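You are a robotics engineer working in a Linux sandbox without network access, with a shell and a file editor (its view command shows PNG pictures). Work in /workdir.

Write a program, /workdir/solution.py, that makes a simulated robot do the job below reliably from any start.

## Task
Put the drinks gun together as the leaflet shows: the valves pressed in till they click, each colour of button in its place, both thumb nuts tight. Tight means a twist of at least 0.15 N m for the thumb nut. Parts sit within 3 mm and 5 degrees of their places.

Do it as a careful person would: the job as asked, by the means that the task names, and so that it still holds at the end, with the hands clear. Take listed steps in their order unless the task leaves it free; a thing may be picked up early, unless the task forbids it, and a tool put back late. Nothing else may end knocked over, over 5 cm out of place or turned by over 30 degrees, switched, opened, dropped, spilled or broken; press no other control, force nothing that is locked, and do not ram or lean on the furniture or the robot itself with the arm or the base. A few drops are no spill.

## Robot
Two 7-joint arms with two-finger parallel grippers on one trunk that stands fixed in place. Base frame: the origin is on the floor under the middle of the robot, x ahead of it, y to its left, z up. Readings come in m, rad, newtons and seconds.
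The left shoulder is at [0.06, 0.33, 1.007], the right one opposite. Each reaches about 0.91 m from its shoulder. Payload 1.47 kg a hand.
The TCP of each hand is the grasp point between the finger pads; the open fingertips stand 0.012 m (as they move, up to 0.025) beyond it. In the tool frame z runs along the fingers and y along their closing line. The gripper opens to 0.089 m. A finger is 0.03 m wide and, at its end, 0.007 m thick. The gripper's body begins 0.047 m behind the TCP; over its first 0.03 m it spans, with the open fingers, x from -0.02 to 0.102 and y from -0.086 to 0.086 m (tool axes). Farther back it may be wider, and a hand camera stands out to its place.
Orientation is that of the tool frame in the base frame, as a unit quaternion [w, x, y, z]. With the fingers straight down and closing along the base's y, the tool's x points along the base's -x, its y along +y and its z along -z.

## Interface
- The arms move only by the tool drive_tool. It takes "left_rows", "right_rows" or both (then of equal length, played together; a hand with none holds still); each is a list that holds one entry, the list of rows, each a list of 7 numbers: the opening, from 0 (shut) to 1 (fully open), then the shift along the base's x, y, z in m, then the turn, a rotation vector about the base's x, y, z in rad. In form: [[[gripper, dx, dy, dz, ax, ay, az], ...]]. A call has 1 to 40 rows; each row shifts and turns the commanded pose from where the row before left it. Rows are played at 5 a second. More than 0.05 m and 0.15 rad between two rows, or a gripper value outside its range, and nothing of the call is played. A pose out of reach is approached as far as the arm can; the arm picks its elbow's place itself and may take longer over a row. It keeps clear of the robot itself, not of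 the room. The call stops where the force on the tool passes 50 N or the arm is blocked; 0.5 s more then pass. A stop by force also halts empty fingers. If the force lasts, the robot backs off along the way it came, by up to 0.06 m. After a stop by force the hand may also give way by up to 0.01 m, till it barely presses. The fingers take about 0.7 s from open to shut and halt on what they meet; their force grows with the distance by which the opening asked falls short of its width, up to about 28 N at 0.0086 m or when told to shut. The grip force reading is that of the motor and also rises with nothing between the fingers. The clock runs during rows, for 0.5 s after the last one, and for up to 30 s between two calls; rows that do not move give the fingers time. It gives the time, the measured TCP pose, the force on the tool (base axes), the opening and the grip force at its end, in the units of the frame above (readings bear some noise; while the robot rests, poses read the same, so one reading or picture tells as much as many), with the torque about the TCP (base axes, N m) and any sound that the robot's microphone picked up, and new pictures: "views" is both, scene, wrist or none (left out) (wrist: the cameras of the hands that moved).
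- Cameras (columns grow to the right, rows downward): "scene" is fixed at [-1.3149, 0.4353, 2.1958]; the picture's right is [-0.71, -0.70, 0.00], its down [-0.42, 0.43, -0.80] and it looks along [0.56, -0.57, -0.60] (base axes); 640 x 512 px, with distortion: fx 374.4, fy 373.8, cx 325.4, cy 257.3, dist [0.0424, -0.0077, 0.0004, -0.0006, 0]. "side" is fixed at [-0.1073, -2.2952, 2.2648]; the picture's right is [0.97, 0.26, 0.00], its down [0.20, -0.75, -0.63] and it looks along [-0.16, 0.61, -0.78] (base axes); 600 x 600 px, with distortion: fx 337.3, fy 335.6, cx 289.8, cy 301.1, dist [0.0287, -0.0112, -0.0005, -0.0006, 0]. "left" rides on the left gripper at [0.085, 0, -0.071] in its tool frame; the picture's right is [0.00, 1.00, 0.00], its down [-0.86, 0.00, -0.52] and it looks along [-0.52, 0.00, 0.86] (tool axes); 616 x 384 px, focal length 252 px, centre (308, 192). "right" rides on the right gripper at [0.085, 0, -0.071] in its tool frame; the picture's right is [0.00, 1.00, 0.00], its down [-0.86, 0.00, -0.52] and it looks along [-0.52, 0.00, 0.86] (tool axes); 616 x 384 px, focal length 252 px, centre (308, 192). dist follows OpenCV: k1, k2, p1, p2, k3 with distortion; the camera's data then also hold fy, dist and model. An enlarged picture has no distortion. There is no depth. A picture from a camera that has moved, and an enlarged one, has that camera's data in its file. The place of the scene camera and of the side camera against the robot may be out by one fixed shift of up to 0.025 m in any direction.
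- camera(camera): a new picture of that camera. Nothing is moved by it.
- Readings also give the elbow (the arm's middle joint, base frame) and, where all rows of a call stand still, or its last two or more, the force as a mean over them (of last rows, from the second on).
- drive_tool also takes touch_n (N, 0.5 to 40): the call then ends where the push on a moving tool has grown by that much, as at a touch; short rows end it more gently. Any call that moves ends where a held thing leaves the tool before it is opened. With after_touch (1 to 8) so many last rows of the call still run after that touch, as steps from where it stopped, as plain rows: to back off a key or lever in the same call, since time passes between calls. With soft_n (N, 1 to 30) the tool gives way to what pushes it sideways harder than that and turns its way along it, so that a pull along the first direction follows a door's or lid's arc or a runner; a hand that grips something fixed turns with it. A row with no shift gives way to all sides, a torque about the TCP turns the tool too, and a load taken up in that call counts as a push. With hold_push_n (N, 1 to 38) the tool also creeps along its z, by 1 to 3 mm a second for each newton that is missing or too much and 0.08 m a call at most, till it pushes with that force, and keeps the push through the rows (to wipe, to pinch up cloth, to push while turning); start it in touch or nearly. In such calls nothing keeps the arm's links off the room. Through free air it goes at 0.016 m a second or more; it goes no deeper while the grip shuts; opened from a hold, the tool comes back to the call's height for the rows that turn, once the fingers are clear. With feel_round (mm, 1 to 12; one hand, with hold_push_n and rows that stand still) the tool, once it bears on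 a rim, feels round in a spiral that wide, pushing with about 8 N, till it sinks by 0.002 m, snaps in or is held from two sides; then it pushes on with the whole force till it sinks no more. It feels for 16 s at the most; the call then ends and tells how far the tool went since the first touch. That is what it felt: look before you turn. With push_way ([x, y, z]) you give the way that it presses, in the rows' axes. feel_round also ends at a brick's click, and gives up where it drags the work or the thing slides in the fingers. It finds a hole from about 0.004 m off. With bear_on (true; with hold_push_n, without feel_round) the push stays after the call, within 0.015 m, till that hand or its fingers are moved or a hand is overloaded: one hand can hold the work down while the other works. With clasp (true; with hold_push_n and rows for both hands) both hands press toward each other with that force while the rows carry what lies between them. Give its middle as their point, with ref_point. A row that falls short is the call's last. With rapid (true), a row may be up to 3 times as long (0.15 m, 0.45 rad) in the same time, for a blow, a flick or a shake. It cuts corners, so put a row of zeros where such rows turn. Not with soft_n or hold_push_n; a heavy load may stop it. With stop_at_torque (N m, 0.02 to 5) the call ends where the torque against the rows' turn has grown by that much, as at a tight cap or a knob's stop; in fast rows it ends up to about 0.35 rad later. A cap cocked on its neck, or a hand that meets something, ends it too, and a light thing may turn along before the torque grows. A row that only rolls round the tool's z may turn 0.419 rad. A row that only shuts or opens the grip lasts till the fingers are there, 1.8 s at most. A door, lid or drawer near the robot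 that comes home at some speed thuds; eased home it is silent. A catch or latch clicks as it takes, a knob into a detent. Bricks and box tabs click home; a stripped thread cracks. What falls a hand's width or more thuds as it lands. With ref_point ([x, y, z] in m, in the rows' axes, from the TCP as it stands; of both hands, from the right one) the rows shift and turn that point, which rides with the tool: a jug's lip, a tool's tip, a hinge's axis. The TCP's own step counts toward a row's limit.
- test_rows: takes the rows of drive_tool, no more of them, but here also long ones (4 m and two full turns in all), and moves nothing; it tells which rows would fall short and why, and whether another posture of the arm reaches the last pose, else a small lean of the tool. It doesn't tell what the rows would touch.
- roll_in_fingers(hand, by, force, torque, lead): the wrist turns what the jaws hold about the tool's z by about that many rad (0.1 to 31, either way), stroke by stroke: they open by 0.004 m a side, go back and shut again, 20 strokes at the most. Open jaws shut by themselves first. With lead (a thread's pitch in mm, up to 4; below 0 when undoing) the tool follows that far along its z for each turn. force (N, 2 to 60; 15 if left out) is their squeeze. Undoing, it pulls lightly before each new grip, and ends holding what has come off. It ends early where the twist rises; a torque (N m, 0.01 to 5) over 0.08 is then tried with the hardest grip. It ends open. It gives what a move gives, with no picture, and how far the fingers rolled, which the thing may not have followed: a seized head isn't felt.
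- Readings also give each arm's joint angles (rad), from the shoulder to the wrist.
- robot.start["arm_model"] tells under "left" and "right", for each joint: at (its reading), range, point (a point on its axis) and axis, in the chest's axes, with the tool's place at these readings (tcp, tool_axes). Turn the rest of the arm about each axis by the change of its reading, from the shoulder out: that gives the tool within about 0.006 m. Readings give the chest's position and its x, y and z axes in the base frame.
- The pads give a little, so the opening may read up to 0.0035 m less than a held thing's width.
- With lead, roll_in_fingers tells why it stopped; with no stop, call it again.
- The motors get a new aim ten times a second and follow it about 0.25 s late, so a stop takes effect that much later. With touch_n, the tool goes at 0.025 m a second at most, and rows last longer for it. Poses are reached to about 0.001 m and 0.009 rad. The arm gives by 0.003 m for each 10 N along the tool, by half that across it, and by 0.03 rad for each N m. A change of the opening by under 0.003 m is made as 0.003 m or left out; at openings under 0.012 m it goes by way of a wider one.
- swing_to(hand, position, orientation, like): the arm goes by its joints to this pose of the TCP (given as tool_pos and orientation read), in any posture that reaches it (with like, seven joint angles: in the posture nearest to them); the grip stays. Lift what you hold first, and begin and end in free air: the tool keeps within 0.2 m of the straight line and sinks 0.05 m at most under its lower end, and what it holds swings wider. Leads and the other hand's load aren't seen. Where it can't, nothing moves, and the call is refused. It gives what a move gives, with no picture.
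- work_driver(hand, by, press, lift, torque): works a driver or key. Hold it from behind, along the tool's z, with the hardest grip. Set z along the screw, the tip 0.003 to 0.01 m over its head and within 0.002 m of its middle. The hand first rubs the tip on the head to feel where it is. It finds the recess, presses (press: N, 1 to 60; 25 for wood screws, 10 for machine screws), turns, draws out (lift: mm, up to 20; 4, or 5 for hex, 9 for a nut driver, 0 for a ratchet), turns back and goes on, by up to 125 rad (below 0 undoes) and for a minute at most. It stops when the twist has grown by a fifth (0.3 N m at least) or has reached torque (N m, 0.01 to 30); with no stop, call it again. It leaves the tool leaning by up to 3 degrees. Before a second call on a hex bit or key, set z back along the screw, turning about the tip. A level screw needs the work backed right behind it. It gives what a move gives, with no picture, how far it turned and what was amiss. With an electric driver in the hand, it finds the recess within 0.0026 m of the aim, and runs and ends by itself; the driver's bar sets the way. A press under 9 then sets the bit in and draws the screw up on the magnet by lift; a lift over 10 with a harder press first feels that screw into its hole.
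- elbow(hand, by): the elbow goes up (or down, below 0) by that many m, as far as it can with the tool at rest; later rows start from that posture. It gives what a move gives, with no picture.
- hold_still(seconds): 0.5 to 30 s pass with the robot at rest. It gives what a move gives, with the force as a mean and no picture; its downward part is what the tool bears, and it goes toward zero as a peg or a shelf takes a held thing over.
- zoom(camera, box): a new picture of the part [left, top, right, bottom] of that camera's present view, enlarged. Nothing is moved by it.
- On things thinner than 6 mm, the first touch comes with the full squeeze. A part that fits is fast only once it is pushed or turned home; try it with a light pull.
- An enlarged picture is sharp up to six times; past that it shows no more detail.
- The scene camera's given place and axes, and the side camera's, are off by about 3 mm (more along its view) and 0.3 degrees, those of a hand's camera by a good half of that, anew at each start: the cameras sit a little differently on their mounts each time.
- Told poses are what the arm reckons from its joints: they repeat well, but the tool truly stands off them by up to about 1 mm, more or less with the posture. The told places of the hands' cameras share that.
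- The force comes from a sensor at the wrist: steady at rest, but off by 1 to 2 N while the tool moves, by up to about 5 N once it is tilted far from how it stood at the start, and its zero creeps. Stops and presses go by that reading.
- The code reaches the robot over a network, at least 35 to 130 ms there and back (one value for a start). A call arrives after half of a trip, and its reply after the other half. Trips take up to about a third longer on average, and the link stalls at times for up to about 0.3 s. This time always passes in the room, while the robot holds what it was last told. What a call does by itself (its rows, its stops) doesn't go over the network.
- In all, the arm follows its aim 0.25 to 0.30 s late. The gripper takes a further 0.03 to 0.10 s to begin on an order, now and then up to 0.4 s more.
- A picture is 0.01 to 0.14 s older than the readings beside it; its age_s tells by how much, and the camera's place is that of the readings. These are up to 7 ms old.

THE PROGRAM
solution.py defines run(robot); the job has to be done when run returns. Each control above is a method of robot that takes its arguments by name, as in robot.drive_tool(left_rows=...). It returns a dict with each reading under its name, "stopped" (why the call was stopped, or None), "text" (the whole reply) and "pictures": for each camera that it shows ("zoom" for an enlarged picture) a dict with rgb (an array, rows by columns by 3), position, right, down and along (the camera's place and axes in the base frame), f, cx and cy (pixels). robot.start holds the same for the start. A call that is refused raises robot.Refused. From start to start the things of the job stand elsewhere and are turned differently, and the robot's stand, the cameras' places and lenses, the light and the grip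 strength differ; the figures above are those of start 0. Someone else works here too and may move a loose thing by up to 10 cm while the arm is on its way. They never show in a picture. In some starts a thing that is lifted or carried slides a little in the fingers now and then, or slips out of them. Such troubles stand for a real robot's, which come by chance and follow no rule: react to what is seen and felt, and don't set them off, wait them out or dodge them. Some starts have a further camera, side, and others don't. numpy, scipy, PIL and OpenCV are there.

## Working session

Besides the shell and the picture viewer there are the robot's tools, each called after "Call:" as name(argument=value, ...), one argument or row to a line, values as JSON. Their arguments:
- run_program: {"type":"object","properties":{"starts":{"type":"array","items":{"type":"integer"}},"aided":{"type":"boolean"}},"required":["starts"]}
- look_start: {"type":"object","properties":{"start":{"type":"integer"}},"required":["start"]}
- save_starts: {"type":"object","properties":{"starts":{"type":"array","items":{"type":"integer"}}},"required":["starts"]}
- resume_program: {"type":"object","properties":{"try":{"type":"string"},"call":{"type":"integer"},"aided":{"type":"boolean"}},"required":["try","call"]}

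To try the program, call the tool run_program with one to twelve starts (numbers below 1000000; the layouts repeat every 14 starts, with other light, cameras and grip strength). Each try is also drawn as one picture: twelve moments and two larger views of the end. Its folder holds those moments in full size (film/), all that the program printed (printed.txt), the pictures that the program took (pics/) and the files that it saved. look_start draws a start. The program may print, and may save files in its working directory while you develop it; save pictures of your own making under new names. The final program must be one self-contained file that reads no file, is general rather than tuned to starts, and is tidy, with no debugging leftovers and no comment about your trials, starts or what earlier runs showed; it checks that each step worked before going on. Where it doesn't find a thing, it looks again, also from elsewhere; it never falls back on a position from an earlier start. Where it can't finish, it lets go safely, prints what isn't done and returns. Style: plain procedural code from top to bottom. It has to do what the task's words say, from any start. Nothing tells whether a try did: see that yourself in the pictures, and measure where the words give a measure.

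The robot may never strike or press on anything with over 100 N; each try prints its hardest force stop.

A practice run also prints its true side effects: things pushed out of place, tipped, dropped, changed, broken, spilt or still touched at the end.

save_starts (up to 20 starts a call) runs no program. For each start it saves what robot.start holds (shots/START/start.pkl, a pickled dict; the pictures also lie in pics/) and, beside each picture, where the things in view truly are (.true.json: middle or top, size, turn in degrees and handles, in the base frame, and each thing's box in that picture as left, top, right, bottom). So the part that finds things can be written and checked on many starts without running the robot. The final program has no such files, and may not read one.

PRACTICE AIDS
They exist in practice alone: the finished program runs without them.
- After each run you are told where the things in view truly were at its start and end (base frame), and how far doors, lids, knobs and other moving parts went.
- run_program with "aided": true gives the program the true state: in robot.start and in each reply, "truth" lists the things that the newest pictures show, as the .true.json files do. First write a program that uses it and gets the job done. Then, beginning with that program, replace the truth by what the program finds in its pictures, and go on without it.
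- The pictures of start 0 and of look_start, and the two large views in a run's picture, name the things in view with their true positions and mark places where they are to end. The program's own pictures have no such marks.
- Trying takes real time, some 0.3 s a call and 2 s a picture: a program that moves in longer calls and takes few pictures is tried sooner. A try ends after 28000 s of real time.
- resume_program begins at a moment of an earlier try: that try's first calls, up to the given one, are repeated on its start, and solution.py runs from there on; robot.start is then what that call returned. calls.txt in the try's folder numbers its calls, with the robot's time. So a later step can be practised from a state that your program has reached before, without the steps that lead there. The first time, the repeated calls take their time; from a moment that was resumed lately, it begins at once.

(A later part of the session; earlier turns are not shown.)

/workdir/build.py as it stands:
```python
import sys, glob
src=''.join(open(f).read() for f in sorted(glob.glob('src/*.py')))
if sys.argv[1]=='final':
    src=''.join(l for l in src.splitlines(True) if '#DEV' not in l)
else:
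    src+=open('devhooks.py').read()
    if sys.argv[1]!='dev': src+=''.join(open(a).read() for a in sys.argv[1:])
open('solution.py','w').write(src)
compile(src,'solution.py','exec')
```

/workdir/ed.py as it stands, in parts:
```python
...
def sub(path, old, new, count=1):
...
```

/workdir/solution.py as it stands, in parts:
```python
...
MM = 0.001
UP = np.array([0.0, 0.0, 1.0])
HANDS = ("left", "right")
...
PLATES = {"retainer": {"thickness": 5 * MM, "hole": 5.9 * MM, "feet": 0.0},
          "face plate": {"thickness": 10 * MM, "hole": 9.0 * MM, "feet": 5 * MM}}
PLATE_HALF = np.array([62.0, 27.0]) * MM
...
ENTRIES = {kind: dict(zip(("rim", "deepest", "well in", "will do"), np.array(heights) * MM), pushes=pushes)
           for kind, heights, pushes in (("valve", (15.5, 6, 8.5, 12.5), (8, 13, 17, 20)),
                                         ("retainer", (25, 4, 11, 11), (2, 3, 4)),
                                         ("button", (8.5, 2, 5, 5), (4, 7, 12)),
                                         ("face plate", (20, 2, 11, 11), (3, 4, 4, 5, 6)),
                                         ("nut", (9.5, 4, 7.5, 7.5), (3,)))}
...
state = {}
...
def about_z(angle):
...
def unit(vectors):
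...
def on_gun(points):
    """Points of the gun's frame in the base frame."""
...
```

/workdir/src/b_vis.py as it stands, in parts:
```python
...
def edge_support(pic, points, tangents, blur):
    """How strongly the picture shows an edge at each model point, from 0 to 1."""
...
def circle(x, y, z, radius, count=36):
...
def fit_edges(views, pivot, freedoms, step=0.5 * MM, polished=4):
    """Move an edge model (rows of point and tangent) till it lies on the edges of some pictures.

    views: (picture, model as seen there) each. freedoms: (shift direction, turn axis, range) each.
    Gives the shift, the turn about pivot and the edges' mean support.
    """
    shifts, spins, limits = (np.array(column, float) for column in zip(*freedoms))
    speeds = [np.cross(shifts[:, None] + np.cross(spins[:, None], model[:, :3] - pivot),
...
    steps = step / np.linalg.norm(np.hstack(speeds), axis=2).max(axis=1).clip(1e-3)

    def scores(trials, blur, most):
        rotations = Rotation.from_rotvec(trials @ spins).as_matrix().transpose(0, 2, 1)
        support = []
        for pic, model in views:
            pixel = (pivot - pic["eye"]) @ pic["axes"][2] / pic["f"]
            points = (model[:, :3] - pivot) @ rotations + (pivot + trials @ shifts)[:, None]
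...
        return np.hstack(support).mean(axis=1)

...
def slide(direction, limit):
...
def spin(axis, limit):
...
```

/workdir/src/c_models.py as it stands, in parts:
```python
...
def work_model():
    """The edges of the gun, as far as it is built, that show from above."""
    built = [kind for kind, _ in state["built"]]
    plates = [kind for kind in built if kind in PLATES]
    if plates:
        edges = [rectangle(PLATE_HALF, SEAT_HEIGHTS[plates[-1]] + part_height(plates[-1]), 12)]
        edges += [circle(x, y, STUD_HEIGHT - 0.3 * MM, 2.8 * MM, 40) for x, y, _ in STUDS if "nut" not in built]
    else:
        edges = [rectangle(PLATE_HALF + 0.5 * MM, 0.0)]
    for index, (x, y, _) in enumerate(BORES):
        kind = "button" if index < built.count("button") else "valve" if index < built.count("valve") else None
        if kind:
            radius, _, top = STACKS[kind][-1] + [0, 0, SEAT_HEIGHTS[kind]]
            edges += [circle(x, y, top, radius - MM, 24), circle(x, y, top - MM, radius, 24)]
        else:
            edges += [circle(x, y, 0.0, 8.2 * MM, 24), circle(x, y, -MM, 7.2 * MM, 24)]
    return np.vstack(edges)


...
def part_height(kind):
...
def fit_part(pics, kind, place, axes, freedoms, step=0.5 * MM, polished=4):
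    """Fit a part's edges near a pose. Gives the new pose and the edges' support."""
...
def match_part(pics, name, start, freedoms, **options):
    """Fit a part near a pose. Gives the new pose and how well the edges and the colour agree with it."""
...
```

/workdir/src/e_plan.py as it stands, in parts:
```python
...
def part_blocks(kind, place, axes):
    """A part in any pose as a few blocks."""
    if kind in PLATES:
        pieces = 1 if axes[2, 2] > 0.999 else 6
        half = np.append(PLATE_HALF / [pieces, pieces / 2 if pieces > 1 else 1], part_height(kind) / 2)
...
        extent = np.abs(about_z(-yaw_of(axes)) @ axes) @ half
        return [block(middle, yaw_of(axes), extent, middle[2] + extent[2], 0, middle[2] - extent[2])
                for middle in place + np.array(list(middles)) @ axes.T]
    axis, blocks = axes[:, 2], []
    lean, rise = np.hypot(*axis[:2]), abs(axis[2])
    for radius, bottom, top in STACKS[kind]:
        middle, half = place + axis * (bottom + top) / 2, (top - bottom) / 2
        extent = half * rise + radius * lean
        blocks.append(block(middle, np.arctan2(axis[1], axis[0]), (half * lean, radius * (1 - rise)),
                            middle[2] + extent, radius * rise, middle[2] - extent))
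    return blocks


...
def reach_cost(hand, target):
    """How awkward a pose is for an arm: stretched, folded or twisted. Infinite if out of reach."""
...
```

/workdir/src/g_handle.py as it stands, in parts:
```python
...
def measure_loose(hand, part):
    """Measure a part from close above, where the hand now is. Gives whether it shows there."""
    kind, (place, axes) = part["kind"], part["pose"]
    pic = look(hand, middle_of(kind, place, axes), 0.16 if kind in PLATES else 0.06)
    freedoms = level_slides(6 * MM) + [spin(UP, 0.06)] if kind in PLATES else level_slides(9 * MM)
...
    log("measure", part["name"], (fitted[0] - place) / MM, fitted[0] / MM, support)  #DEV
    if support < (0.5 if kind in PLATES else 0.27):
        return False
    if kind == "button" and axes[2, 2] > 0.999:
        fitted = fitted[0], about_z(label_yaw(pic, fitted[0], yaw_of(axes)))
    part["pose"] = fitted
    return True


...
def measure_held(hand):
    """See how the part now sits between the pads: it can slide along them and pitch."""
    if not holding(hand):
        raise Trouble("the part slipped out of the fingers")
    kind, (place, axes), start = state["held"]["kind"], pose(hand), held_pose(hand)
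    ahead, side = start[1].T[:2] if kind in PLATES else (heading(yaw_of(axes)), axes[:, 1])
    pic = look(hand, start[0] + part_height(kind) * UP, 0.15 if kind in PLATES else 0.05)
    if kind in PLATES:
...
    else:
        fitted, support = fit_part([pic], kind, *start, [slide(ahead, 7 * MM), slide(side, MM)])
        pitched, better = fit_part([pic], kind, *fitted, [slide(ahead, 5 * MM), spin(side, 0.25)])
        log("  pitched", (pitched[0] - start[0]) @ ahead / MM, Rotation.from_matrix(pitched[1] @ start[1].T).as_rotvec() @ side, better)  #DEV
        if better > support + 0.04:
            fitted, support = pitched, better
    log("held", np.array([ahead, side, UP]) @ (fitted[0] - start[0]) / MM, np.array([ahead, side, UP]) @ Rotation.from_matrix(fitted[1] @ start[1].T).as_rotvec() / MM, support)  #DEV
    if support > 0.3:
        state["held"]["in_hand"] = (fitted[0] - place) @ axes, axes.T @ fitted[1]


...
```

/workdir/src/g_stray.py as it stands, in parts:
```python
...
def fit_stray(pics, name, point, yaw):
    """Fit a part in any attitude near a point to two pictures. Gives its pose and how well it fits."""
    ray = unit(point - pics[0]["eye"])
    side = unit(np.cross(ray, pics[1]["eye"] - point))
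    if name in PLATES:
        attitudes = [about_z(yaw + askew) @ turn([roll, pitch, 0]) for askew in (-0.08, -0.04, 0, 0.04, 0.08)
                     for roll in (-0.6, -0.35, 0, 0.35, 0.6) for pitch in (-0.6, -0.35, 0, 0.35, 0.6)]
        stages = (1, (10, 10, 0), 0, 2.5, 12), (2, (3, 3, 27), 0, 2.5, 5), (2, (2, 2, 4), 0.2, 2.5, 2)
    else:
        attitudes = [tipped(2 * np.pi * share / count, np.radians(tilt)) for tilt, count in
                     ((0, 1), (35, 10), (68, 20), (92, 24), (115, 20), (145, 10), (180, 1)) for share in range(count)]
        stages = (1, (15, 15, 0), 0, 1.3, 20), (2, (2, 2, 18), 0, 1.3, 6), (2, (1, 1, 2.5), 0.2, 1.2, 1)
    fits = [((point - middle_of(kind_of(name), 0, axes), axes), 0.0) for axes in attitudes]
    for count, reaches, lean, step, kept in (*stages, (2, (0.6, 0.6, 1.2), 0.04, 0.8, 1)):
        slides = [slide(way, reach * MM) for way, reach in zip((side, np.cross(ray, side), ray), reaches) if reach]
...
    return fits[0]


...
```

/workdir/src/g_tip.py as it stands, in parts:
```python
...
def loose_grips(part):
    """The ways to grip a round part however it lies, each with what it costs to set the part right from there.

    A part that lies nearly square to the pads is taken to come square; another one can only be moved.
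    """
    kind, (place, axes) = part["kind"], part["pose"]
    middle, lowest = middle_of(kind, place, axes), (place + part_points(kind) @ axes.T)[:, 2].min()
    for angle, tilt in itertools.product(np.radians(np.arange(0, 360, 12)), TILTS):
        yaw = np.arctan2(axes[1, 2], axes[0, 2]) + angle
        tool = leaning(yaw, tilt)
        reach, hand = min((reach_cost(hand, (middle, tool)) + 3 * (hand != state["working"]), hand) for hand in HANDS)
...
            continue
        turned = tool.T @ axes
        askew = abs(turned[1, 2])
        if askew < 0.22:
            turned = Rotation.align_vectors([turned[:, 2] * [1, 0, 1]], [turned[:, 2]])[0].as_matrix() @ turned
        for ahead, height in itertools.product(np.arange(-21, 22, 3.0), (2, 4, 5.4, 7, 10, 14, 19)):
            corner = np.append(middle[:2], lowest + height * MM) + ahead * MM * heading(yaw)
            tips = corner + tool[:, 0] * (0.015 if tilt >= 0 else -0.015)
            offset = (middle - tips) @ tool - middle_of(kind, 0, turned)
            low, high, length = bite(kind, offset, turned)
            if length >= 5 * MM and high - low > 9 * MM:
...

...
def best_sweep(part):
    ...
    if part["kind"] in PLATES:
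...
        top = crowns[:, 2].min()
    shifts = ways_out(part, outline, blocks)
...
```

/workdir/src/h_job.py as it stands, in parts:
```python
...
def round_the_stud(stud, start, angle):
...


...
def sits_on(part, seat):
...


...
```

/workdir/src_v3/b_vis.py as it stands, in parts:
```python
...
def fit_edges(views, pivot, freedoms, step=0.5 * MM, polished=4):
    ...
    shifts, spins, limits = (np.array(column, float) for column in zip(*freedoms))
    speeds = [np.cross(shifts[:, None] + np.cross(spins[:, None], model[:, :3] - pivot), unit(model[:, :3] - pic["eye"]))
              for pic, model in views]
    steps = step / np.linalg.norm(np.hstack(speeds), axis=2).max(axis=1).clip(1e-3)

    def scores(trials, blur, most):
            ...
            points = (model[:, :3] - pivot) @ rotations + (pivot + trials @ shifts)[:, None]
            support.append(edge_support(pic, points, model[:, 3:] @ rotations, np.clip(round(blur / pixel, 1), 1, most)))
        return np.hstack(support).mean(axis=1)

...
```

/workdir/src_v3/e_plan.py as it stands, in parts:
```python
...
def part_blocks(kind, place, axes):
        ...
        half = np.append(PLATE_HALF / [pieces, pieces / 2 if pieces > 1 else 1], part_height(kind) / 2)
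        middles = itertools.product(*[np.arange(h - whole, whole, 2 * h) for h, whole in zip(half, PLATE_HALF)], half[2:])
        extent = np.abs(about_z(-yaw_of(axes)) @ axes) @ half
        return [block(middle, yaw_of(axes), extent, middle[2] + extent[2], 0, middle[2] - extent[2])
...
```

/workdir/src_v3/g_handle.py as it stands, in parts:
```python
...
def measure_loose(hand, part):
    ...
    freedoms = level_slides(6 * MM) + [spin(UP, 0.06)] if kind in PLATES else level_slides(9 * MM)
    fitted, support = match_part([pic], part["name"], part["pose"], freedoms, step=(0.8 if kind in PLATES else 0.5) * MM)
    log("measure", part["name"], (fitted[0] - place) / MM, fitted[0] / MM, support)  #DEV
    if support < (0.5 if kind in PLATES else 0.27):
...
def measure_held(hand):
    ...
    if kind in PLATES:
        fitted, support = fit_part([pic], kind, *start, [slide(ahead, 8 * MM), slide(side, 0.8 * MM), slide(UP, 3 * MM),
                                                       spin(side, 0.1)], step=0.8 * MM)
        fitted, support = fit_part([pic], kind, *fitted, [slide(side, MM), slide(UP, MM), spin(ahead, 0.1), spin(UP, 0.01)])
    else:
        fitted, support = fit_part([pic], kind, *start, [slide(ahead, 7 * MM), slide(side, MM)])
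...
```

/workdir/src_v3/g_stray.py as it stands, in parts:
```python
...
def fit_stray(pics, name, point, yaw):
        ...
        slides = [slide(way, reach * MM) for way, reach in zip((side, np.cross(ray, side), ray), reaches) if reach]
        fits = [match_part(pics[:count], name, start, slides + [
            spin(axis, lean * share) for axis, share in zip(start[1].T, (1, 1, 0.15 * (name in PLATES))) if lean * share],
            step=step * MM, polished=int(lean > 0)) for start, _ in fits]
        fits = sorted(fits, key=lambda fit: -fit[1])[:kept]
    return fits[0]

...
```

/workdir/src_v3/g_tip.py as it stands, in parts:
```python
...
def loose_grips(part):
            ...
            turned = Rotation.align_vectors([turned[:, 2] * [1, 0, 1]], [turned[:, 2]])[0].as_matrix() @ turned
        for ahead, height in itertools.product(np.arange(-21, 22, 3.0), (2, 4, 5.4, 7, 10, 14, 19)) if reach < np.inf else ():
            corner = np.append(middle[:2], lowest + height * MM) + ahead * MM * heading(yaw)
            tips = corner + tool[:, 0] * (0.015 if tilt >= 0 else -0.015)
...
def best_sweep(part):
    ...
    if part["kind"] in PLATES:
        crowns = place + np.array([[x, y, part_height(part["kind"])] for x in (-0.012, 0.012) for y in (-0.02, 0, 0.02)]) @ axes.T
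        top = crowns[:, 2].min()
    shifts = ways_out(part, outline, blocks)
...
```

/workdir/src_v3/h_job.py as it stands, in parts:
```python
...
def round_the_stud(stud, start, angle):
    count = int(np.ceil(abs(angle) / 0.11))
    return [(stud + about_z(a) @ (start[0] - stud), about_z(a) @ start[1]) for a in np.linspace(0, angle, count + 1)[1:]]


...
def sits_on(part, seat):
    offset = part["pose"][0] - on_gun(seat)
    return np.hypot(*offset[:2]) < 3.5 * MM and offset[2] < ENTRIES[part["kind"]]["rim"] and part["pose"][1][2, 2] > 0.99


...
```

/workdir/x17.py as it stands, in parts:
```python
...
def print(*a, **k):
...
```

```bash
cd /workdir && cp -r src src_v3 && cat ed.py && python3 - <<'EOF'
from ed import sub
sub('src/b_vis.py','''    speeds = [np.cross(shifts[:, None] + np.cross(spins[:, None], model[:, :3] - pivot), unit(model[:, :3] - pic["eye"]))
              for pic, model in views]
''','''    speeds = [np.cross(shifts[:, None] + np.cross(spins[:, None], model[:, :3] - pivot),
                       unit(model[:, :3] - pic["eye"])) for pic, model in views]
''')
sub('src/b_vis.py','''            support.append(edge_support(pic, points, model[:, 3:] @ rotations, np.clip(round(blur / pixel, 1), 1, most)))
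''','''            smoothing = np.clip(round(blur / pixel, 1), 1, most)
            support.append(edge_support(pic, points, model[:, 3:] @ rotations, smoothing))
''')
sub('src/e_plan.py','''        middles = itertools.product(*[np.arange(h - whole, whole, 2 * h) for h, whole in zip(half, PLATE_HALF)], half[2:])
''','''        spans = [np.arange(h - whole, whole, 2 * h) for h, whole in zip(half, PLATE_HALF)]
        middles = itertools.product(*spans, half[2:])
''')
sub('src/g_handle.py','''    fitted, support = match_part([pic], part["name"], part["pose"], freedoms, step=(0.8 if kind in PLATES else 0.5) * MM)
''','''    step = (0.8 if kind in PLATES else 0.5) * MM
    fitted, support = match_part([pic], part["name"], part["pose"], freedoms, step=step)
''')
sub('src/g_handle.py','''        fitted, support = fit_part([pic], kind, *start, [slide(ahead, 8 * MM), slide(side, 0.8 * MM), slide(UP, 3 * MM),
                                                       spin(side, 0.1)], step=0.8 * MM)
        fitted, support = fit_part([pic], kind, *fitted, [slide(side, MM), slide(UP, MM), spin(ahead, 0.1), spin(UP, 0.01)])
''','''        coarse = [slide(ahead, 8 * MM), slide(side, 0.8 * MM), slide(UP, 3 * MM), spin(side, 0.1)]
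        fine = [slide(side, MM), slide(UP, MM), spin(ahead, 0.1), spin(UP, 0.01)]
        fitted, _ = fit_part([pic], kind, *start, coarse, step=0.8 * MM)
        fitted, support = fit_part([pic], kind, *fitted, fine)
''')
sub('src/g_stray.py','''        fits = [match_part(pics[:count], name, start, slides + [
            spin(axis, lean * share) for axis, share in zip(start[1].T, (1, 1, 0.15 * (name in PLATES))) if lean * share],
            step=step * MM, polished=int(lean > 0)) for start, _ in fits]
        fits = sorted(fits, key=lambda fit: -fit[1])[:kept]
''','''        leans, refined = (lean, lean, 0.15 * lean * (name in PLATES)), []
        for start, _ in fits:
            freedoms = slides + [spin(axis, limit) for axis, limit in zip(start[1].T, leans) if limit]
            refined.append(match_part(pics[:count], name, start, freedoms, step=step * MM, polished=int(lean > 0)))
        fits = sorted(refined, key=lambda fit: -fit[1])[:kept]
''')
sub('src/g_tip.py','''        reach, hand = min((reach_cost(hand, (middle, tool)) + 3 * (hand != state["working"]), hand) for hand in HANDS)
''','''        reach, hand = min((reach_cost(hand, (middle, tool)) + 3 * (hand != state["working"]), hand) for hand in HANDS)
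        if not np.isfinite(reach):
            continue
''')
sub('src/g_tip.py','''(2, 4, 5.4, 7, 10, 14, 19)) if reach < np.inf else ():
''','''(2, 4, 5.4, 7, 10, 14, 19)):
''')
sub('src/g_tip.py','''        crowns = place + np.array([[x, y, part_height(part["kind"])] for x in (-0.012, 0.012) for y in (-0.02, 0, 0.02)]) @ axes.T
''','''        face = [[x, y, part_height(part["kind"])] for x in (-0.012, 0.012) for y in (-0.02, 0, 0.02)]
        crowns = place + np.array(face) @ axes.T
''')
sub('src/h_job.py','''    count = int(np.ceil(abs(angle) / 0.11))
    return [(stud + about_z(a) @ (start[0] - stud), about_z(a) @ start[1]) for a in np.linspace(0, angle, count + 1)[1:]]
''','''    angles = np.linspace(0, angle, int(np.ceil(abs(angle) / 0.11)) + 1)[1:]
    return [(stud + about_z(a) @ (start[0] - stud), about_z(a) @ start[1]) for a in angles]
''')
sub('src/h_job.py','''    offset = part["pose"][0] - on_gun(seat)
    return np.hypot(*offset[:2]) < 3.5 * MM and offset[2] < ENTRIES[part["kind"]]["rim"] and part["pose"][1][2, 2] > 0.99
''','''    offset, upright = part["pose"][0] - on_gun(seat), part["pose"][1][2, 2] > 0.99
    return upright and np.hypot(*offset[:2]) < 3.5 * MM and offset[2] < ENTRIES[part["kind"]]["rim"]
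''')
sub('src/c_models.py','''circle(x, y, top - MM, radius, 24)]''','''circle(x, y, top - MM, radius, 24)]''')
EOF
awk 'length>120 && !/#DEV/ {print FILENAME": "FNR}' src/*.py; python3 build.py final; python3 -m pyflakes solution.py 2>&1 | head; python3 - <<'EOF'
import ast,re
src=open('/workdir/solution.py').read()
t=ast.parse(src)
names=[n.name for n in t.body if isinstance(n,(ast.FunctionDef,ast.ClassDef))]+[x.id for n in t.body if isinstance(n,ast.Assign) for x in n.targets if isinstance(x,ast.Name)]
for n in names:
    c=len(re.findall(r'\b'+n+r'\b',src))
    if c<2: print('unused',n)
# unused locals
for f in ast.walk(t):
    if isinstance(f,ast.FunctionDef):
        st={x.id for x in ast.walk(f) if isinstance(x,ast.Name) and isinstance(x.ctx,ast.Store)}|{a.arg for a in f.args.args}
        ld={x.id for x in ast.walk(f) if isinstance(x,ast.Name) and isinstance(x.ctx,ast.Load)}
        u=st-ld-{'_'}
        if u: print(f.name,u)
import builtins
defined=set(names)|set(dir(builtins))|{'np','cv2','itertools','contextlib','maximum_filter','Rotation'}
for f in t.body:
    if isinstance(f,ast.FunctionDef):
        st={x.id for x in ast.walk(f) if isinstance(x,ast.Name) and isinstance(x.ctx,ast.Store)}|{a.arg for a in ast.walk(f) if isinstance(a,ast.arg)}|{g.name for g in ast.walk(f) if isinstance(g,ast.FunctionDef)}|{g.name for g in ast.walk(f) if isinstance(g,ast.ExceptHandler) and g.name}
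        ld={x.id for x in ast.walk(f) if isinstance(x,ast.Name) and isinstance(x.ctx,ast.Load)}
        u=ld-st-defined
        if u: print('undefined',f.name,u)
for k in set(re.findall(r'state\["(\w+)"\]',src)): 
    if len(re.findall(r'state\["'+k+'"\]',src))<2: print('state once',k)
EOF
wc -l solution.py
```

```text
import re
def sub(path, old, new, count=1):
    s=open(path).read(); assert old in s, (path, old[:60]); open(path,'w').write(s.replace(old,new,count))
def block(path, name, new):
    s=open(path).read()
    m=re.search(r'^def '+name+r'\(.*?(?=^def |^# -----|\Z)', s, re.S|re.M); assert m,(path,name)
    tail='\n\n\n' if m.end()<len(s) else '\n'
    open(path,'w').write(s[:m.start()]+(new.strip('\n')+tail if new else '')+s[m.end():])
python3.13: No module named pyflakes
unused run
1986 solution.py<stdin>:24: SyntaxWarning: invalid escape sequence '\]'
```

```bash
cd /workdir && python3 build.py dev && df -h /workdir | tail -1
```

```text
/dev/vda        252G  5.5G   76G   7% /
```

Call:
run_program(
  starts=[40,41,42,43,44,45,46,47,48,49,50,51],
)

```text
start 40: the program ran to its end; ended at 882 s after 653 calls; force stops 0; side effects: none; picture: runs/033_start40/film.png
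truly, at the start (base frame, m): red button middle [0.679, -0.13, 0.738], turned -108.0 degrees; yellow button middle [0.54, -0.086, 0.738], turned -128.0 degrees; green button middle [0.52, -0.02, 0.738], turned -96.0 degrees; orange button middle [0.588, -0.19, 0.738], turned -110.0 degrees; white button middle [0.61, -0.063, 0.738], turned -98.0 degrees; blue button middle [0.68, -0.046, 0.738], turned -93.0 degrees; retainer plate middle [0.755, 0.115, 0.744], turned -103.0 degrees; face plate middle [0.776, -0.107, 0.747], turned -76.0 degrees; valve cartridge middle [0.54, 0.221, 0.749], turned -79.0 degrees; valve cartridge middle [0.548, 0.18, 0.749], turned -79.0 degrees; valve cartridge middle [0.556, 0.139, 0.749], turned -79.0 degrees; valve cartridge middle [0.581, 0.23, 0.749], turned -79.0 degrees; valve cartridge middle [0.589, 0.188, 0.749], turned -79.0 degrees; valve cartridge middle [0.597, 0.147, 0.749], turned -79.0 degrees; thumb nut middle [0.748, 0.216, 0.741], turned -57.0 degrees; thumb nut middle [0.754, -0.2, 0.741], turned -83.0 degrees
truly, at the end (base frame, m): red button middle [0.78, 0.028, 0.82], turned -92.0 degrees; yellow button middle [0.779, 0.002, 0.819], turned -89.0 degrees; green button middle [0.755, 0.028, 0.819], turned -90.0 degrees; orange button middle [0.754, 0.003, 0.819], turned -97.0 degrees; white button middle [0.729, 0.028, 0.819], turned -88.0 degrees; blue button middle [0.73, 0.003, 0.819], turned -91.0 degrees; retainer plate middle [0.755, 0.014, 0.806], turned -90.0 degrees; face plate middle [0.755, 0.014, 0.814], turned -90.0 degrees; valve cartridge middle [0.78, 0.027, 0.804], turned -94.0 degrees; valve cartridge middle [0.78, 0.002, 0.803], turned -89.0 degrees; valve cartridge middle [0.755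, 0.002, 0.803], turned -92.0 degrees; valve cartridge middle [0.755, 0.027, 0.803], turned -94.0 degrees; valve cartridge middle [0.73, 0.027, 0.803], turned -81.0 degrees; valve cartridge middle [0.73, 0.002, 0.803], turned -93.0 degrees; thumb nut middle [0.806, 0.014, 0.83], turned -102.0 degrees; thumb nut middle [0.704, 0.015, 0.83], turned -38.0 degrees
valve: it would not go into its place
The drinks gun is put together.

start 41: the program ran to its end; ended at 862 s after 641 calls; force stops 0; side effects: none; picture: runs/033_start41/film.png
truly, at the start (base frame, m): red button middle [0.419, 0.322, 0.738], turned -83.0 degrees; yellow button middle [0.556, 0.368, 0.738], turned -37.0 degrees; green button middle [0.349, 0.376, 0.738], turned -61.0 degrees; orange button middle [0.541, 0.264, 0.738], turned -75.0 degrees; white button middle [0.518, 0.426, 0.738], turned -28.0 degrees; blue button middle [0.482, 0.324, 0.738], turned -56.0 degrees; retainer plate middle [0.459, 0.623, 0.744], turned -40.0 degrees; face plate middle [0.618, 0.455, 0.747], turned -45.0 degrees; valve cartridge middle [0.266, 0.542, 0.749], turned -42.0 degrees; valve cartridge middle [0.297, 0.514, 0.749], turned -42.0 degrees; valve cartridge middle [0.329, 0.486, 0.749], turned -42.0 degrees; valve cartridge middle [0.294, 0.573, 0.749], turned -42.0 degrees; valve cartridge middle [0.325, 0.545, 0.749], turned -42.0 degrees; valve cartridge middle [0.357, 0.517, 0.749], turned -42.0 degrees; thumb nut middle [0.299, 0.67, 0.741], turned -24.0 degrees; thumb nut middle [0.666, 0.389, 0.741], turned -40.0 degrees
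truly, at the end (base frame, m): red button middle [0.532, 0.571, 0.82], turned -43.0 degrees; yellow button middle [0.549, 0.553, 0.82], turned -45.0 degrees; green button middle [0.514, 0.553, 0.82], turned -48.0 degrees; orange button middle [0.532, 0.536, 0.82], turned -47.0 degrees; white button middle [0.496, 0.536, 0.82], turned -43.0 degrees; blue button middle [0.514, 0.518, 0.82], turned -47.0 degrees; retainer plate middle [0.524, 0.544, 0.806], turned -45.0 degrees; face plate middle [0.523, 0.545, 0.814], turned -46.0 degrees; valve cartridge middle [0.532, 0.571, 0.804], turned -11.0 degrees; valve cartridge middle [0.55, 0.553, 0.804], turned -12.0 degrees; valve cartridge middle [0.514, 0.553, 0.804], turned 3.0 degrees; valve cartridge middle [0.532, 0.536, 0.804], turned 16.0 degrees; valve cartridge middle [0.497, 0.536, 0.804], turned 3.0 degrees; valve cartridge middle [0.514, 0.518, 0.804], turned -27.0 degrees; thumb nut middle [0.56, 0.58, 0.83], turned -132.0 degrees; thumb nut middle [0.487, 0.509, 0.83], turned -31.0 degrees
yellow button: it is no longer where it was seen
The drinks gun is put together.

start 42: the program ran to its end; ended at 766 s after 551 calls; force stops 0; side effects: none; picture: runs/033_start42/film.png
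truly, at the start (base frame, m): red button middle [0.535, -0.042, 0.738], turned -108.0 degrees; yellow button middle [0.514, -0.13, 0.738], turned -64.0 degrees; green button middle [0.626, -0.137, 0.738], turned -82.0 degrees; orange button middle [0.672, -0.19, 0.738], turned -81.0 degrees; white button middle [0.63, -0.049, 0.738], turned -108.0 degrees; blue button middle [0.564, -0.119, 0.738], turned -62.0 degrees; retainer plate middle [0.774, 0.139, 0.744], turned -87.0 degrees; face plate middle [0.744, -0.095, 0.747], turned -112.0 degrees; valve cartridge middle [0.568, 0.19, 0.749], turned -107.0 degrees; valve cartridge middle [0.556, 0.15, 0.749], turned -107.0 degrees; valve cartridge middle [0.544, 0.11, 0.749], turned -107.0 degrees; valve cartridge middle [0.609, 0.178, 0.749], turned -107.0 degrees; valve cartridge middle [0.597, 0.138, 0.749], turned -107.0 degrees; valve cartridge middle [0.584, 0.098, 0.749], turned -107.0 degrees; thumb nut middle [0.68, 0.097, 0.741], turned -66.0 degrees; thumb nut middle [0.716, -0.183, 0.741], turned -116.0 degrees
truly, at the end (base frame, m): red button middle [0.78, 0.027, 0.82], turned -90.0 degrees; yellow button middle [0.78, 0.002, 0.82], turned -91.0 degrees; green button middle [0.755, 0.028, 0.82], turned -90.0 degrees; orange button middle [0.755, 0.003, 0.82], turned -93.0 degrees; white button middle [0.73, 0.028, 0.82], turned -167.0 degrees; blue button middle [0.73, 0.003, 0.82], turned -94.0 degrees; retainer plate middle [0.755, 0.014, 0.806], turned -91.0 degrees; face plate middle [0.755, 0.014, 0.814], turned -91.0 degrees; valve cartridge middle [0.73, 0.027, 0.804], turned -123.0 degrees; valve cartridge middle [0.755, 0.027, 0.804], turned -106.0 degrees; valve cartridge middle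 [0.78, 0.027, 0.804], turned -106.0 degrees; valve cartridge middle [0.73, 0.002, 0.804], turned -122.0 degrees; valve cartridge middle [0.755, 0.002, 0.804], turned -122.0 degrees; valve cartridge middle [0.78, 0.002, 0.804], turned -108.0 degrees; thumb nut middle [0.806, 0.014, 0.83], turned -38.0 degrees; thumb nut middle [0.704, 0.015, 0.83], turned -119.0 degrees
blue button: it is no longer where it was seen
The drinks gun is put together.

start 43: the program ran to its end; ended at 712 s after 518 calls; force stops 0; side effects: none; picture: runs/033_start43/film.png
truly, at the start (base frame, m): red button middle [0.705, -0.168, 0.738], turned -97.0 degrees; yellow button middle [0.527, -0.107, 0.738], turned -92.0 degrees; green button middle [0.517, -0.002, 0.738], turned -107.0 degrees; orange button middle [0.578, -0.195, 0.738], turned -115.0 degrees; white button middle [0.619, -0.088, 0.738], turned -60.0 degrees; blue button middle [0.564, -0.143, 0.738], turned -98.0 degrees; retainer plate middle [0.688, 0.116, 0.744], turned -80.0 degrees; face plate middle [0.734, -0.083, 0.747], turned -90.0 degrees; valve cartridge middle [0.542, 0.187, 0.749], turned -97.0 degrees; valve cartridge middle [0.537, 0.146, 0.749], turned -97.0 degrees; valve cartridge middle [0.532, 0.104, 0.749], turned -97.0 degrees; valve cartridge middle [0.583, 0.182, 0.749], turned -97.0 degrees; valve cartridge middle [0.578, 0.141, 0.749], turned -97.0 degrees; valve cartridge middle [0.574, 0.099, 0.749], turned -97.0 degrees; thumb nut middle [0.791, 0.104, 0.741], turned -96.0 degrees; thumb nut middle [0.78, -0.159, 0.741], turned -109.0 degrees
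truly, at the end (base frame, m): red button middle [0.78, 0.028, 0.82], turned -91.0 degrees; yellow button middle [0.78, 0.003, 0.82], turned -96.0 degrees; green button middle [0.755, 0.028, 0.82], turned -93.0 degrees; orange button middle [0.754, 0.003, 0.82], turned -94.0 degrees; white button middle [0.73, 0.028, 0.82], turned -96.0 degrees; blue button middle [0.729, 0.003, 0.819], turned -91.0 degrees; retainer plate middle [0.754, 0.015, 0.806], turned -91.0 degrees; face plate middle [0.755, 0.015, 0.814], turned -91.0 degrees; valve cartridge middle [0.73, 0.028, 0.804], turned -111.0 degrees; valve cartridge middle [0.755, 0.028, 0.804], turned -98.0 degrees; valve cartridge middle [0.78, 0.027, 0.804], turned -97.0 degrees; valve cartridge middle [0.73, 0.003, 0.803], turned -113.0 degrees; valve cartridge middle [0.755, 0.003, 0.804], turned -113.0 degrees; valve cartridge middle [0.78, 0.002, 0.804], turned -112.0 degrees; thumb nut middle [0.806, 0.015, 0.83], turned -100.0 degrees; thumb nut middle [0.704, 0.015, 0.83], turned -112.0 degrees
The drinks gun is put together.

start 44: the program ran to its end; ended at 691 s after 487 calls; force stops 1, the hardest at 50 N; side effects: none; picture: runs/033_start44/film.png
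truly, at the start (base frame, m): red button middle [0.649, -0.148, 0.738], turned -98.0 degrees; yellow button middle [0.566, -0.196, 0.738], turned -73.0 degrees; green button middle [0.606, -0.048, 0.738], turned -119.0 degrees; orange button middle [0.554, -0.078, 0.738], turned -68.0 degrees; white button middle [0.638, -0.108, 0.738], turned -73.0 degrees; blue button middle [0.697, -0.11, 0.738], turned -84.0 degrees; retainer plate middle [0.719, 0.118, 0.744], turned -88.0 degrees; face plate middle [0.792, -0.116, 0.747], turned -91.0 degrees; valve cartridge middle [0.528, 0.203, 0.749], turned -63.0 degrees; valve cartridge middle [0.547, 0.166, 0.749], turned -63.0 degrees; valve cartridge middle [0.566, 0.129, 0.749], turned -63.0 degrees; valve cartridge middle [0.565, 0.222, 0.749], turned -63.0 degrees; valve cartridge middle [0.584, 0.185, 0.749], turned -63.0 degrees; valve cartridge middle [0.603, 0.148, 0.749], turned -63.0 degrees; thumb nut middle [0.685, 0.235, 0.741], turned -69.0 degrees; thumb nut middle [0.811, -0.186, 0.741], turned -57.0 degrees
truly, at the end (base frame, m): red button middle [0.78, 0.027, 0.819], turned -92.0 degrees; yellow button middle [0.78, 0.002, 0.819], turned -102.0 degrees; green button middle [0.755, 0.028, 0.819], turned -170.0 degrees; orange button middle [0.755, 0.003, 0.819], turned -93.0 degrees; white button middle [0.73, 0.028, 0.819], turned -92.0 degrees; blue button middle [0.73, 0.003, 0.819], turned -96.0 degrees; retainer plate middle [0.755, 0.014, 0.806], turned -91.0 degrees; face plate middle [0.755, 0.014, 0.814], turned -91.0 degrees; valve cartridge middle [0.78, 0.027, 0.803], turned -64.0 degrees; valve cartridge middle [0.78, 0.002, 0.803], turned -78.0 degrees; valve cartridge middle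 [0.755, 0.027, 0.803], turned -63.0 degrees; valve cartridge middle [0.755, 0.002, 0.803], turned -79.0 degrees; valve cartridge middle [0.73, 0.002, 0.803], turned -78.0 degrees; thumb nut middle [0.806, 0.014, 0.83], turned -101.0 degrees; thumb nut middle [0.704, 0.015, 0.83], turned -43.0 degrees; shipping label middle [0.698, 0.355, 0.805], turned -90.0 degrees
The drinks gun is put together.

start 45: the program ran to its end; ended at 755 s after 560 calls; force stops 0; side effects: none; picture: runs/033_start45/film.png
truly, at the start (base frame, m): red button middle [0.583, -0.043, 0.738], turned -66.0 degrees; yellow button middle [0.51, -0.148, 0.738], turned -100.0 degrees; green button middle [0.653, -0.144, 0.738], turned -87.0 degrees; orange button middle [0.55, -0.12, 0.738], turned -106.0 degrees; white button middle [0.673, -0.041, 0.738], turned -73.0 degrees; blue button middle [0.601, -0.137, 0.738], turned -106.0 degrees; retainer plate middle [0.783, 0.126, 0.744], turned -82.0 degrees; face plate middle [0.772, -0.093, 0.747], turned -98.0 degrees; valve cartridge middle [0.626, 0.238, 0.749], turned -88.0 degrees; valve cartridge middle [0.628, 0.196, 0.749], turned -88.0 degrees; valve cartridge middle [0.629, 0.154, 0.749], turned -88.0 degrees; valve cartridge middle [0.668, 0.239, 0.749], turned -88.0 degrees; valve cartridge middle [0.67, 0.198, 0.749], turned -88.0 degrees; valve cartridge middle [0.671, 0.156, 0.749], turned -88.0 degrees; thumb nut middle [0.77, 0.232, 0.741], turned -78.0 degrees; thumb nut middle [0.7, -0.177, 0.741], turned -79.0 degrees
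truly, at the end (base frame, m): red button middle [0.78, 0.027, 0.819], turned -92.0 degrees; yellow button middle [0.779, 0.002, 0.819], turned -96.0 degrees; green button middle [0.755, 0.027, 0.819], turned -96.0 degrees; orange button middle [0.754, 0.003, 0.819], turned -101.0 degrees; white button middle [0.73, 0.028, 0.819], turned -92.0 degrees; blue button middle [0.729, 0.003, 0.819], turned -95.0 degrees; retainer plate middle [0.754, 0.015, 0.806], turned -91.0 degrees; face plate middle [0.755, 0.015, 0.814], turned -91.0 degrees; valve cartridge middle [0.755, 0.002, 0.803], turned -103.0 degrees; valve cartridge middle [0.78, 0.002, 0.803], turned -103.0 degrees; valve cartridge middle [0.78, 0.027, 0.803], turned -88.0 degrees; valve cartridge middle [0.73, 0.002, 0.803], turned -119.0 degrees; valve cartridge middle [0.73, 0.027, 0.803], turned -88.0 degrees; valve cartridge middle [0.755, 0.027, 0.803], turned -89.0 degrees; thumb nut middle [0.806, 0.014, 0.83], turned -88.0 degrees; thumb nut middle [0.704, 0.015, 0.83], turned -83.0 degrees
nut: it is no longer where it was seen
The drinks gun is put together.

start 46: the program ran to its end; ended at 843 s after 610 calls; force stops 0; side effects: none; picture: runs/033_start46/film.png
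truly, at the start (base frame, m): red button middle [0.675, -0.13, 0.738], turned -101.0 degrees; yellow button middle [0.591, -0.173, 0.738], turned -111.0 degrees; green button middle [0.683, -0.07, 0.738], turned -80.0 degrees; orange button middle [0.526, -0.086, 0.738], turned -100.0 degrees; white button middle [0.624, -0.058, 0.738], turned -117.0 degrees; blue button middle [0.655, -0.175, 0.738], turned -74.0 degrees; retainer plate middle [0.755, 0.132, 0.744], turned -87.0 degrees; face plate middle [0.782, -0.103, 0.747], turned -74.0 degrees; valve cartridge middle [0.592, 0.213, 0.749], turned -86.0 degrees; valve cartridge middle [0.595, 0.172, 0.749], turned -86.0 degrees; valve cartridge middle [0.598, 0.13, 0.749], turned -86.0 degrees; valve cartridge middle [0.634, 0.217, 0.749], turned -86.0 degrees; valve cartridge middle [0.637, 0.175, 0.749], turned -86.0 degrees; valve cartridge middle [0.64, 0.133, 0.749], turned -86.0 degrees; thumb nut middle [0.748, 0.213, 0.741], turned -94.0 degrees; thumb nut middle [0.77, -0.195, 0.741], turned -82.0 degrees
truly, at the end (base frame, m): red button middle [0.78, 0.027, 0.82], turned -99.0 degrees; yellow button middle [0.78, 0.002, 0.82], turned -97.0 degrees; green button middle [0.755, 0.027, 0.819], turned -89.0 degrees; orange button middle [0.755, 0.002, 0.819], turned -96.0 degrees; white button middle [0.73, 0.027, 0.819], turned -84.0 degrees; blue button middle [0.73, 0.002, 0.819], turned -93.0 degrees; retainer plate middle [0.755, 0.014, 0.806], turned -91.0 degrees; face plate middle [0.755, 0.014, 0.814], turned -91.0 degrees; valve cartridge middle [0.755, 0.002, 0.803], turned -116.0 degrees; valve cartridge middle [0.78, 0.002, 0.804], turned -101.0 degrees; valve cartridge middle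 [0.78, 0.027, 0.804], turned -85.0 degrees; valve cartridge middle [0.73, 0.002, 0.803], turned -101.0 degrees; valve cartridge middle [0.73, 0.027, 0.803], turned -86.0 degrees; valve cartridge middle [0.755, 0.027, 0.803], turned -86.0 degrees; thumb nut middle [0.806, 0.014, 0.83], turned -51.0 degrees; thumb nut middle [0.704, 0.015, 0.83], turned -64.0 degrees
red button: it is no longer where it was seen
nut: the part slipped out of the fingers
The drinks gun is put together.

start 47: the program ran to its end; ended at 858 s after 569 calls; force stops 0; side effects: none; picture: runs/033_start47/film.png
truly, at the start (base frame, m): red button middle [0.539, -0.062, 0.738], turned -67.0 degrees; yellow button middle [0.656, -0.143, 0.738], turned -73.0 degrees; green button middle [0.589, -0.084, 0.738], turned -102.0 degrees; orange button middle [0.524, -0.146, 0.738], turned -122.0 degrees; white button middle [0.651, -0.094, 0.738], turned -73.0 degrees; blue button middle [0.7, -0.04, 0.738], turned -95.0 degrees; retainer plate middle [0.718, 0.123, 0.744], turned -103.0 degrees; face plate middle [0.746, -0.113, 0.747], turned -90.0 degrees; valve cartridge middle [0.569, 0.199, 0.749], turned -102.0 degrees; valve cartridge middle [0.56, 0.158, 0.749], turned -102.0 degrees; valve cartridge middle [0.551, 0.116, 0.749], turned -102.0 degrees; valve cartridge middle [0.61, 0.19, 0.749], turned -102.0 degrees; valve cartridge middle [0.601, 0.149, 0.749], turned -102.0 degrees; valve cartridge middle [0.592, 0.108, 0.749], turned -102.0 degrees; thumb nut middle [0.749, 0.207, 0.741], turned -89.0 degrees; thumb nut middle [0.705, -0.186, 0.741], turned -100.0 degrees
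truly, at the end (base frame, m): red button middle [0.78, 0.027, 0.819], turned -92.0 degrees; yellow button middle [0.78, 0.002, 0.819], turned -88.0 degrees; green button middle [0.755, 0.027, 0.819], turned -85.0 degrees; orange button middle [0.755, 0.002, 0.819], turned -88.0 degrees; white button middle [0.73, 0.027, 0.819], turned -79.0 degrees; blue button middle [0.73, 0.002, 0.819], turned -89.0 degrees; retainer plate middle [0.754, 0.014, 0.806], turned -90.0 degrees; face plate middle [0.755, 0.014, 0.814], turned -90.0 degrees; valve cartridge middle [0.73, 0.027, 0.803], turned -117.0 degrees; valve cartridge middle [0.755, 0.027, 0.803], turned -103.0 degrees; valve cartridge middle [0.78, 0.027, 0.803], turned -103.0 degrees; valve cartridge middle [0.73, 0.002, 0.803], turned -118.0 degrees; valve cartridge middle [0.755, 0.002, 0.803], turned -118.0 degrees; valve cartridge middle [0.78, 0.002, 0.803], turned -118.0 degrees; thumb nut middle [0.806, 0.014, 0.83], turned -121.0 degrees; thumb nut middle [0.704, 0.015, 0.83], turned -120.0 degrees
The drinks gun is put together.

start 48: the program ran to its end; ended at 839 s after 593 calls; force stops 1, the hardest at 50 N; side effects: none; picture: runs/033_start48/film.png
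truly, at the start (base frame, m): red button middle [0.54, -0.077, 0.738], turned -81.0 degrees; yellow button middle [0.562, -0.189, 0.738], turned -56.0 degrees; green button middle [0.586, -0.094, 0.738], turned -77.0 degrees; orange button middle [0.632, -0.189, 0.738], turned -69.0 degrees; white button middle [0.652, -0.096, 0.738], turned -73.0 degrees; blue button middle [0.578, -0.132, 0.738], turned -92.0 degrees; retainer plate middle [0.694, 0.118, 0.744], turned -75.0 degrees; face plate middle [0.759, -0.097, 0.747], turned -89.0 degrees; valve cartridge middle [0.522, 0.196, 0.749], turned -81.0 degrees; valve cartridge middle [0.528, 0.155, 0.749], turned -81.0 degrees; valve cartridge middle [0.535, 0.113, 0.749], turned -81.0 degrees; valve cartridge middle [0.563, 0.203, 0.749], turned -81.0 degrees; valve cartridge middle [0.57, 0.161, 0.749], turned -81.0 degrees; valve cartridge middle [0.577, 0.12, 0.749], turned -81.0 degrees; thumb nut middle [0.665, 0.206, 0.741], turned -120.0 degrees; thumb nut middle [0.756, -0.167, 0.741], turned -109.0 degrees
truly, at the end (base frame, m): red button middle [0.78, 0.027, 0.82], turned -85.0 degrees; yellow button middle [0.78, 0.002, 0.82], turned -96.0 degrees; green button middle [0.755, 0.028, 0.82], turned -89.0 degrees; orange button middle [0.755, 0.003, 0.82], turned -153.0 degrees; white button middle [0.73, 0.028, 0.819], turned -89.0 degrees; blue button middle [0.73, 0.003, 0.819], turned -91.0 degrees; retainer plate middle [0.755, 0.015, 0.806], turned -91.0 degrees; face plate middle [0.755, 0.015, 0.814], turned -90.0 degrees; valve cartridge middle [0.78, 0.027, 0.804], turned -81.0 degrees; valve cartridge middle [0.755, 0.027, 0.804], turned -81.0 degrees; valve cartridge middle [0.73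, 0.027, 0.803], turned -82.0 degrees; valve cartridge middle [0.73, 0.002, 0.803], turned -95.0 degrees; thumb nut middle [0.806, 0.014, 0.83], turned -152.0 degrees; thumb nut middle [0.704, 0.015, 0.83], turned -111.0 degrees; shipping label middle [0.698, 0.355, 0.805], turned -90.0 degrees; valve rack middle [0.549, 0.158, 0.737], turned -81.0 degrees
orange button: the part slipped out of the fingers
The drinks gun is put together.

start 49: the program ran to its end; ended at 766 s after 549 calls; force stops 0; side effects: none; picture: runs/033_start49/film.png
truly, at the start (base frame, m): red button middle [0.637, -0.132, 0.738], turned -81.0 degrees; yellow button middle [0.549, -0.162, 0.738], turned -79.0 degrees; green button middle [0.583, -0.056, 0.738], turned -95.0 degrees; orange button middle [0.754, -0.199, 0.738], turned -108.0 degrees; white button middle [0.633, -0.068, 0.738], turned -96.0 degrees; blue button middle [0.62, -0.191, 0.738], turned -101.0 degrees; retainer plate middle [0.777, 0.129, 0.744], turned -87.0 degrees; face plate middle [0.742, -0.1, 0.747], turned -101.0 degrees; valve cartridge middle [0.618, 0.251, 0.749], turned -90.0 degrees; valve cartridge middle [0.618, 0.209, 0.749], turned -90.0 degrees; valve cartridge middle [0.618, 0.167, 0.749], turned -90.0 degrees; valve cartridge middle [0.66, 0.251, 0.749], turned -90.0 degrees; valve cartridge middle [0.66, 0.209, 0.749], turned -90.0 degrees; valve cartridge middle [0.66, 0.167, 0.749], turned -90.0 degrees; thumb nut middle [0.66, 0.091, 0.741], turned -124.0 degrees; thumb nut middle [0.703, -0.185, 0.741], turned -124.0 degrees
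truly, at the end (base frame, m): red button middle [0.78, 0.027, 0.819], turned -84.0 degrees; yellow button middle [0.779, 0.002, 0.819], turned -96.0 degrees; green button middle [0.755, 0.028, 0.819], turned -89.0 degrees; orange button middle [0.754, 0.003, 0.819], turned -96.0 degrees; white button middle [0.729, 0.028, 0.819], turned -85.0 degrees; blue button middle [0.729, 0.003, 0.819], turned -99.0 degrees; retainer plate middle [0.755, 0.015, 0.806], turned -91.0 degrees; face plate middle [0.755, 0.015, 0.814], turned -90.0 degrees; valve cartridge middle [0.755, 0.002, 0.803], turned -120.0 degrees; valve cartridge middle [0.78, 0.002, 0.803], turned -105.0 degrees; valve cartridge middle [0.78, 0.027, 0.803], turned -90.0 degrees; valve cartridge middle [0.73, 0.002, 0.803], turned -91.0 degrees; valve cartridge middle [0.73, 0.027, 0.803], turned -90.0 degrees; valve cartridge middle [0.755, 0.027, 0.803], turned -92.0 degrees; thumb nut middle [0.806, 0.014, 0.83], turned -125.0 degrees; thumb nut middle [0.704, 0.015, 0.83], turned -129.0 degrees
The drinks gun is put together.

start 50: the program ran to its end; ended at 806 s after 577 calls; force stops 0; side effects: none; picture: runs/033_start50/film.png
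truly, at the start (base frame, m): red button middle [0.689, -0.184, 0.738], turned -68.0 degrees; yellow button middle [0.543, -0.092, 0.738], turned -108.0 degrees; green button middle [0.668, -0.146, 0.738], turned -92.0 degrees; orange button middle [0.607, -0.175, 0.738], turned -98.0 degrees; white button middle [0.631, -0.053, 0.738], turned -95.0 degrees; blue button middle [0.641, -0.102, 0.738], turned -97.0 degrees; retainer plate middle [0.761, 0.114, 0.744], turned -78.0 degrees; face plate middle [0.778, -0.088, 0.747], turned -74.0 degrees; valve cartridge middle [0.577, 0.226, 0.749], turned -75.0 degrees; valve cartridge middle [0.588, 0.185, 0.749], turned -75.0 degrees; valve cartridge middle [0.599, 0.145, 0.749], turned -75.0 degrees; valve cartridge middle [0.618, 0.237, 0.749], turned -75.0 degrees; valve cartridge middle [0.629, 0.196, 0.749], turned -75.0 degrees; valve cartridge middle [0.64, 0.156, 0.749], turned -75.0 degrees; thumb nut middle [0.711, 0.193, 0.741], turned -101.0 degrees; thumb nut middle [0.729, -0.162, 0.741], turned -92.0 degrees
truly, at the end (base frame, m): red button middle [0.78, 0.027, 0.819], turned -88.0 degrees; yellow button middle [0.78, 0.003, 0.819], turned -94.0 degrees; green button middle [0.755, 0.027, 0.819], turned -87.0 degrees; orange button middle [0.754, 0.003, 0.819], turned -92.0 degrees; white button middle [0.73, 0.028, 0.819], turned -87.0 degrees; blue button middle [0.73, 0.003, 0.819], turned -90.0 degrees; retainer plate middle [0.754, 0.014, 0.806], turned -91.0 degrees; face plate middle [0.754, 0.014, 0.814], turned -91.0 degrees; valve cartridge middle [0.755, 0.002, 0.803], turned -105.0 degrees; valve cartridge middle [0.78, 0.002, 0.803], turned -91.0 degrees; valve cartridge middle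 [0.78, 0.027, 0.803], turned -76.0 degrees; valve cartridge middle [0.73, 0.002, 0.803], turned -105.0 degrees; valve cartridge middle [0.73, 0.027, 0.803], turned -77.0 degrees; valve cartridge middle [0.755, 0.027, 0.803], turned -77.0 degrees; thumb nut middle [0.806, 0.014, 0.83], turned -133.0 degrees; thumb nut middle [0.704, 0.015, 0.83], turned -93.0 degrees
yellow button: it is no longer where it was seen
face plate: the part slipped out of the fingers
The drinks gun is put together.

start 51: the program ran to its end; ended at 826 s after 593 calls; force stops 0; side effects: none; picture: runs/033_start51/film.png
truly, at the start (base frame, m): red button middle [0.649, -0.137, 0.738], turned -91.0 degrees; yellow button middle [0.547, -0.164, 0.738], turned -112.0 degrees; green button middle [0.534, -0.077, 0.738], turned -86.0 degrees; orange button middle [0.615, -0.189, 0.738], turned -101.0 degrees; white button middle [0.623, -0.059, 0.738], turned -113.0 degrees; blue button middle [0.583, -0.085, 0.738], turned -94.0 degrees; retainer plate middle [0.766, 0.135, 0.744], turned -101.0 degrees; face plate middle [0.754, -0.097, 0.747], turned -85.0 degrees; valve cartridge middle [0.614, 0.207, 0.749], turned -115.0 degrees; valve cartridge middle [0.597, 0.169, 0.749], turned -115.0 degrees; valve cartridge middle [0.579, 0.131, 0.749], turned -115.0 degrees; valve cartridge middle [0.652, 0.19, 0.749], turned -115.0 degrees; valve cartridge middle [0.635, 0.152, 0.749], turned -115.0 degrees; valve cartridge middle [0.617, 0.114, 0.749], turned -115.0 degrees; thumb nut middle [0.758, 0.213, 0.741], turned -121.0 degrees; thumb nut middle [0.686, -0.188, 0.741], turned -81.0 degrees
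truly, at the end (base frame, m): red button middle [0.779, 0.027, 0.82], turned -87.0 degrees; yellow button middle [0.779, 0.002, 0.82], turned -82.0 degrees; green button middle [0.755, 0.027, 0.82], turned -87.0 degrees; orange button middle [0.754, 0.002, 0.82], turned -95.0 degrees; white button middle [0.73, 0.028, 0.819], turned -83.0 degrees; blue button middle [0.729, 0.003, 0.819], turned -85.0 degrees; retainer plate middle [0.755, 0.015, 0.806], turned -90.0 degrees; face plate middle [0.755, 0.014, 0.814], turned -90.0 degrees; valve cartridge middle [0.755, 0.027, 0.804], turned -115.0 degrees; valve cartridge middle [0.78, 0.002, 0.804], turned -129.0 degrees; valve cartridge middle [0.78, 0.027, 0.804], turned -126.0 degrees; valve cartridge middle [0.73, 0.003, 0.803], turned -144.0 degrees; valve cartridge middle [0.73, 0.028, 0.803], turned -116.0 degrees; valve cartridge middle [0.755, 0.003, 0.804], turned -130.0 degrees; thumb nut middle [0.806, 0.015, 0.83], turned -149.0 degrees; thumb nut middle [0.704, 0.015, 0.83], turned -83.0 degrees
valve: the part slipped out of the fingers
The drinks gun is put together.
```

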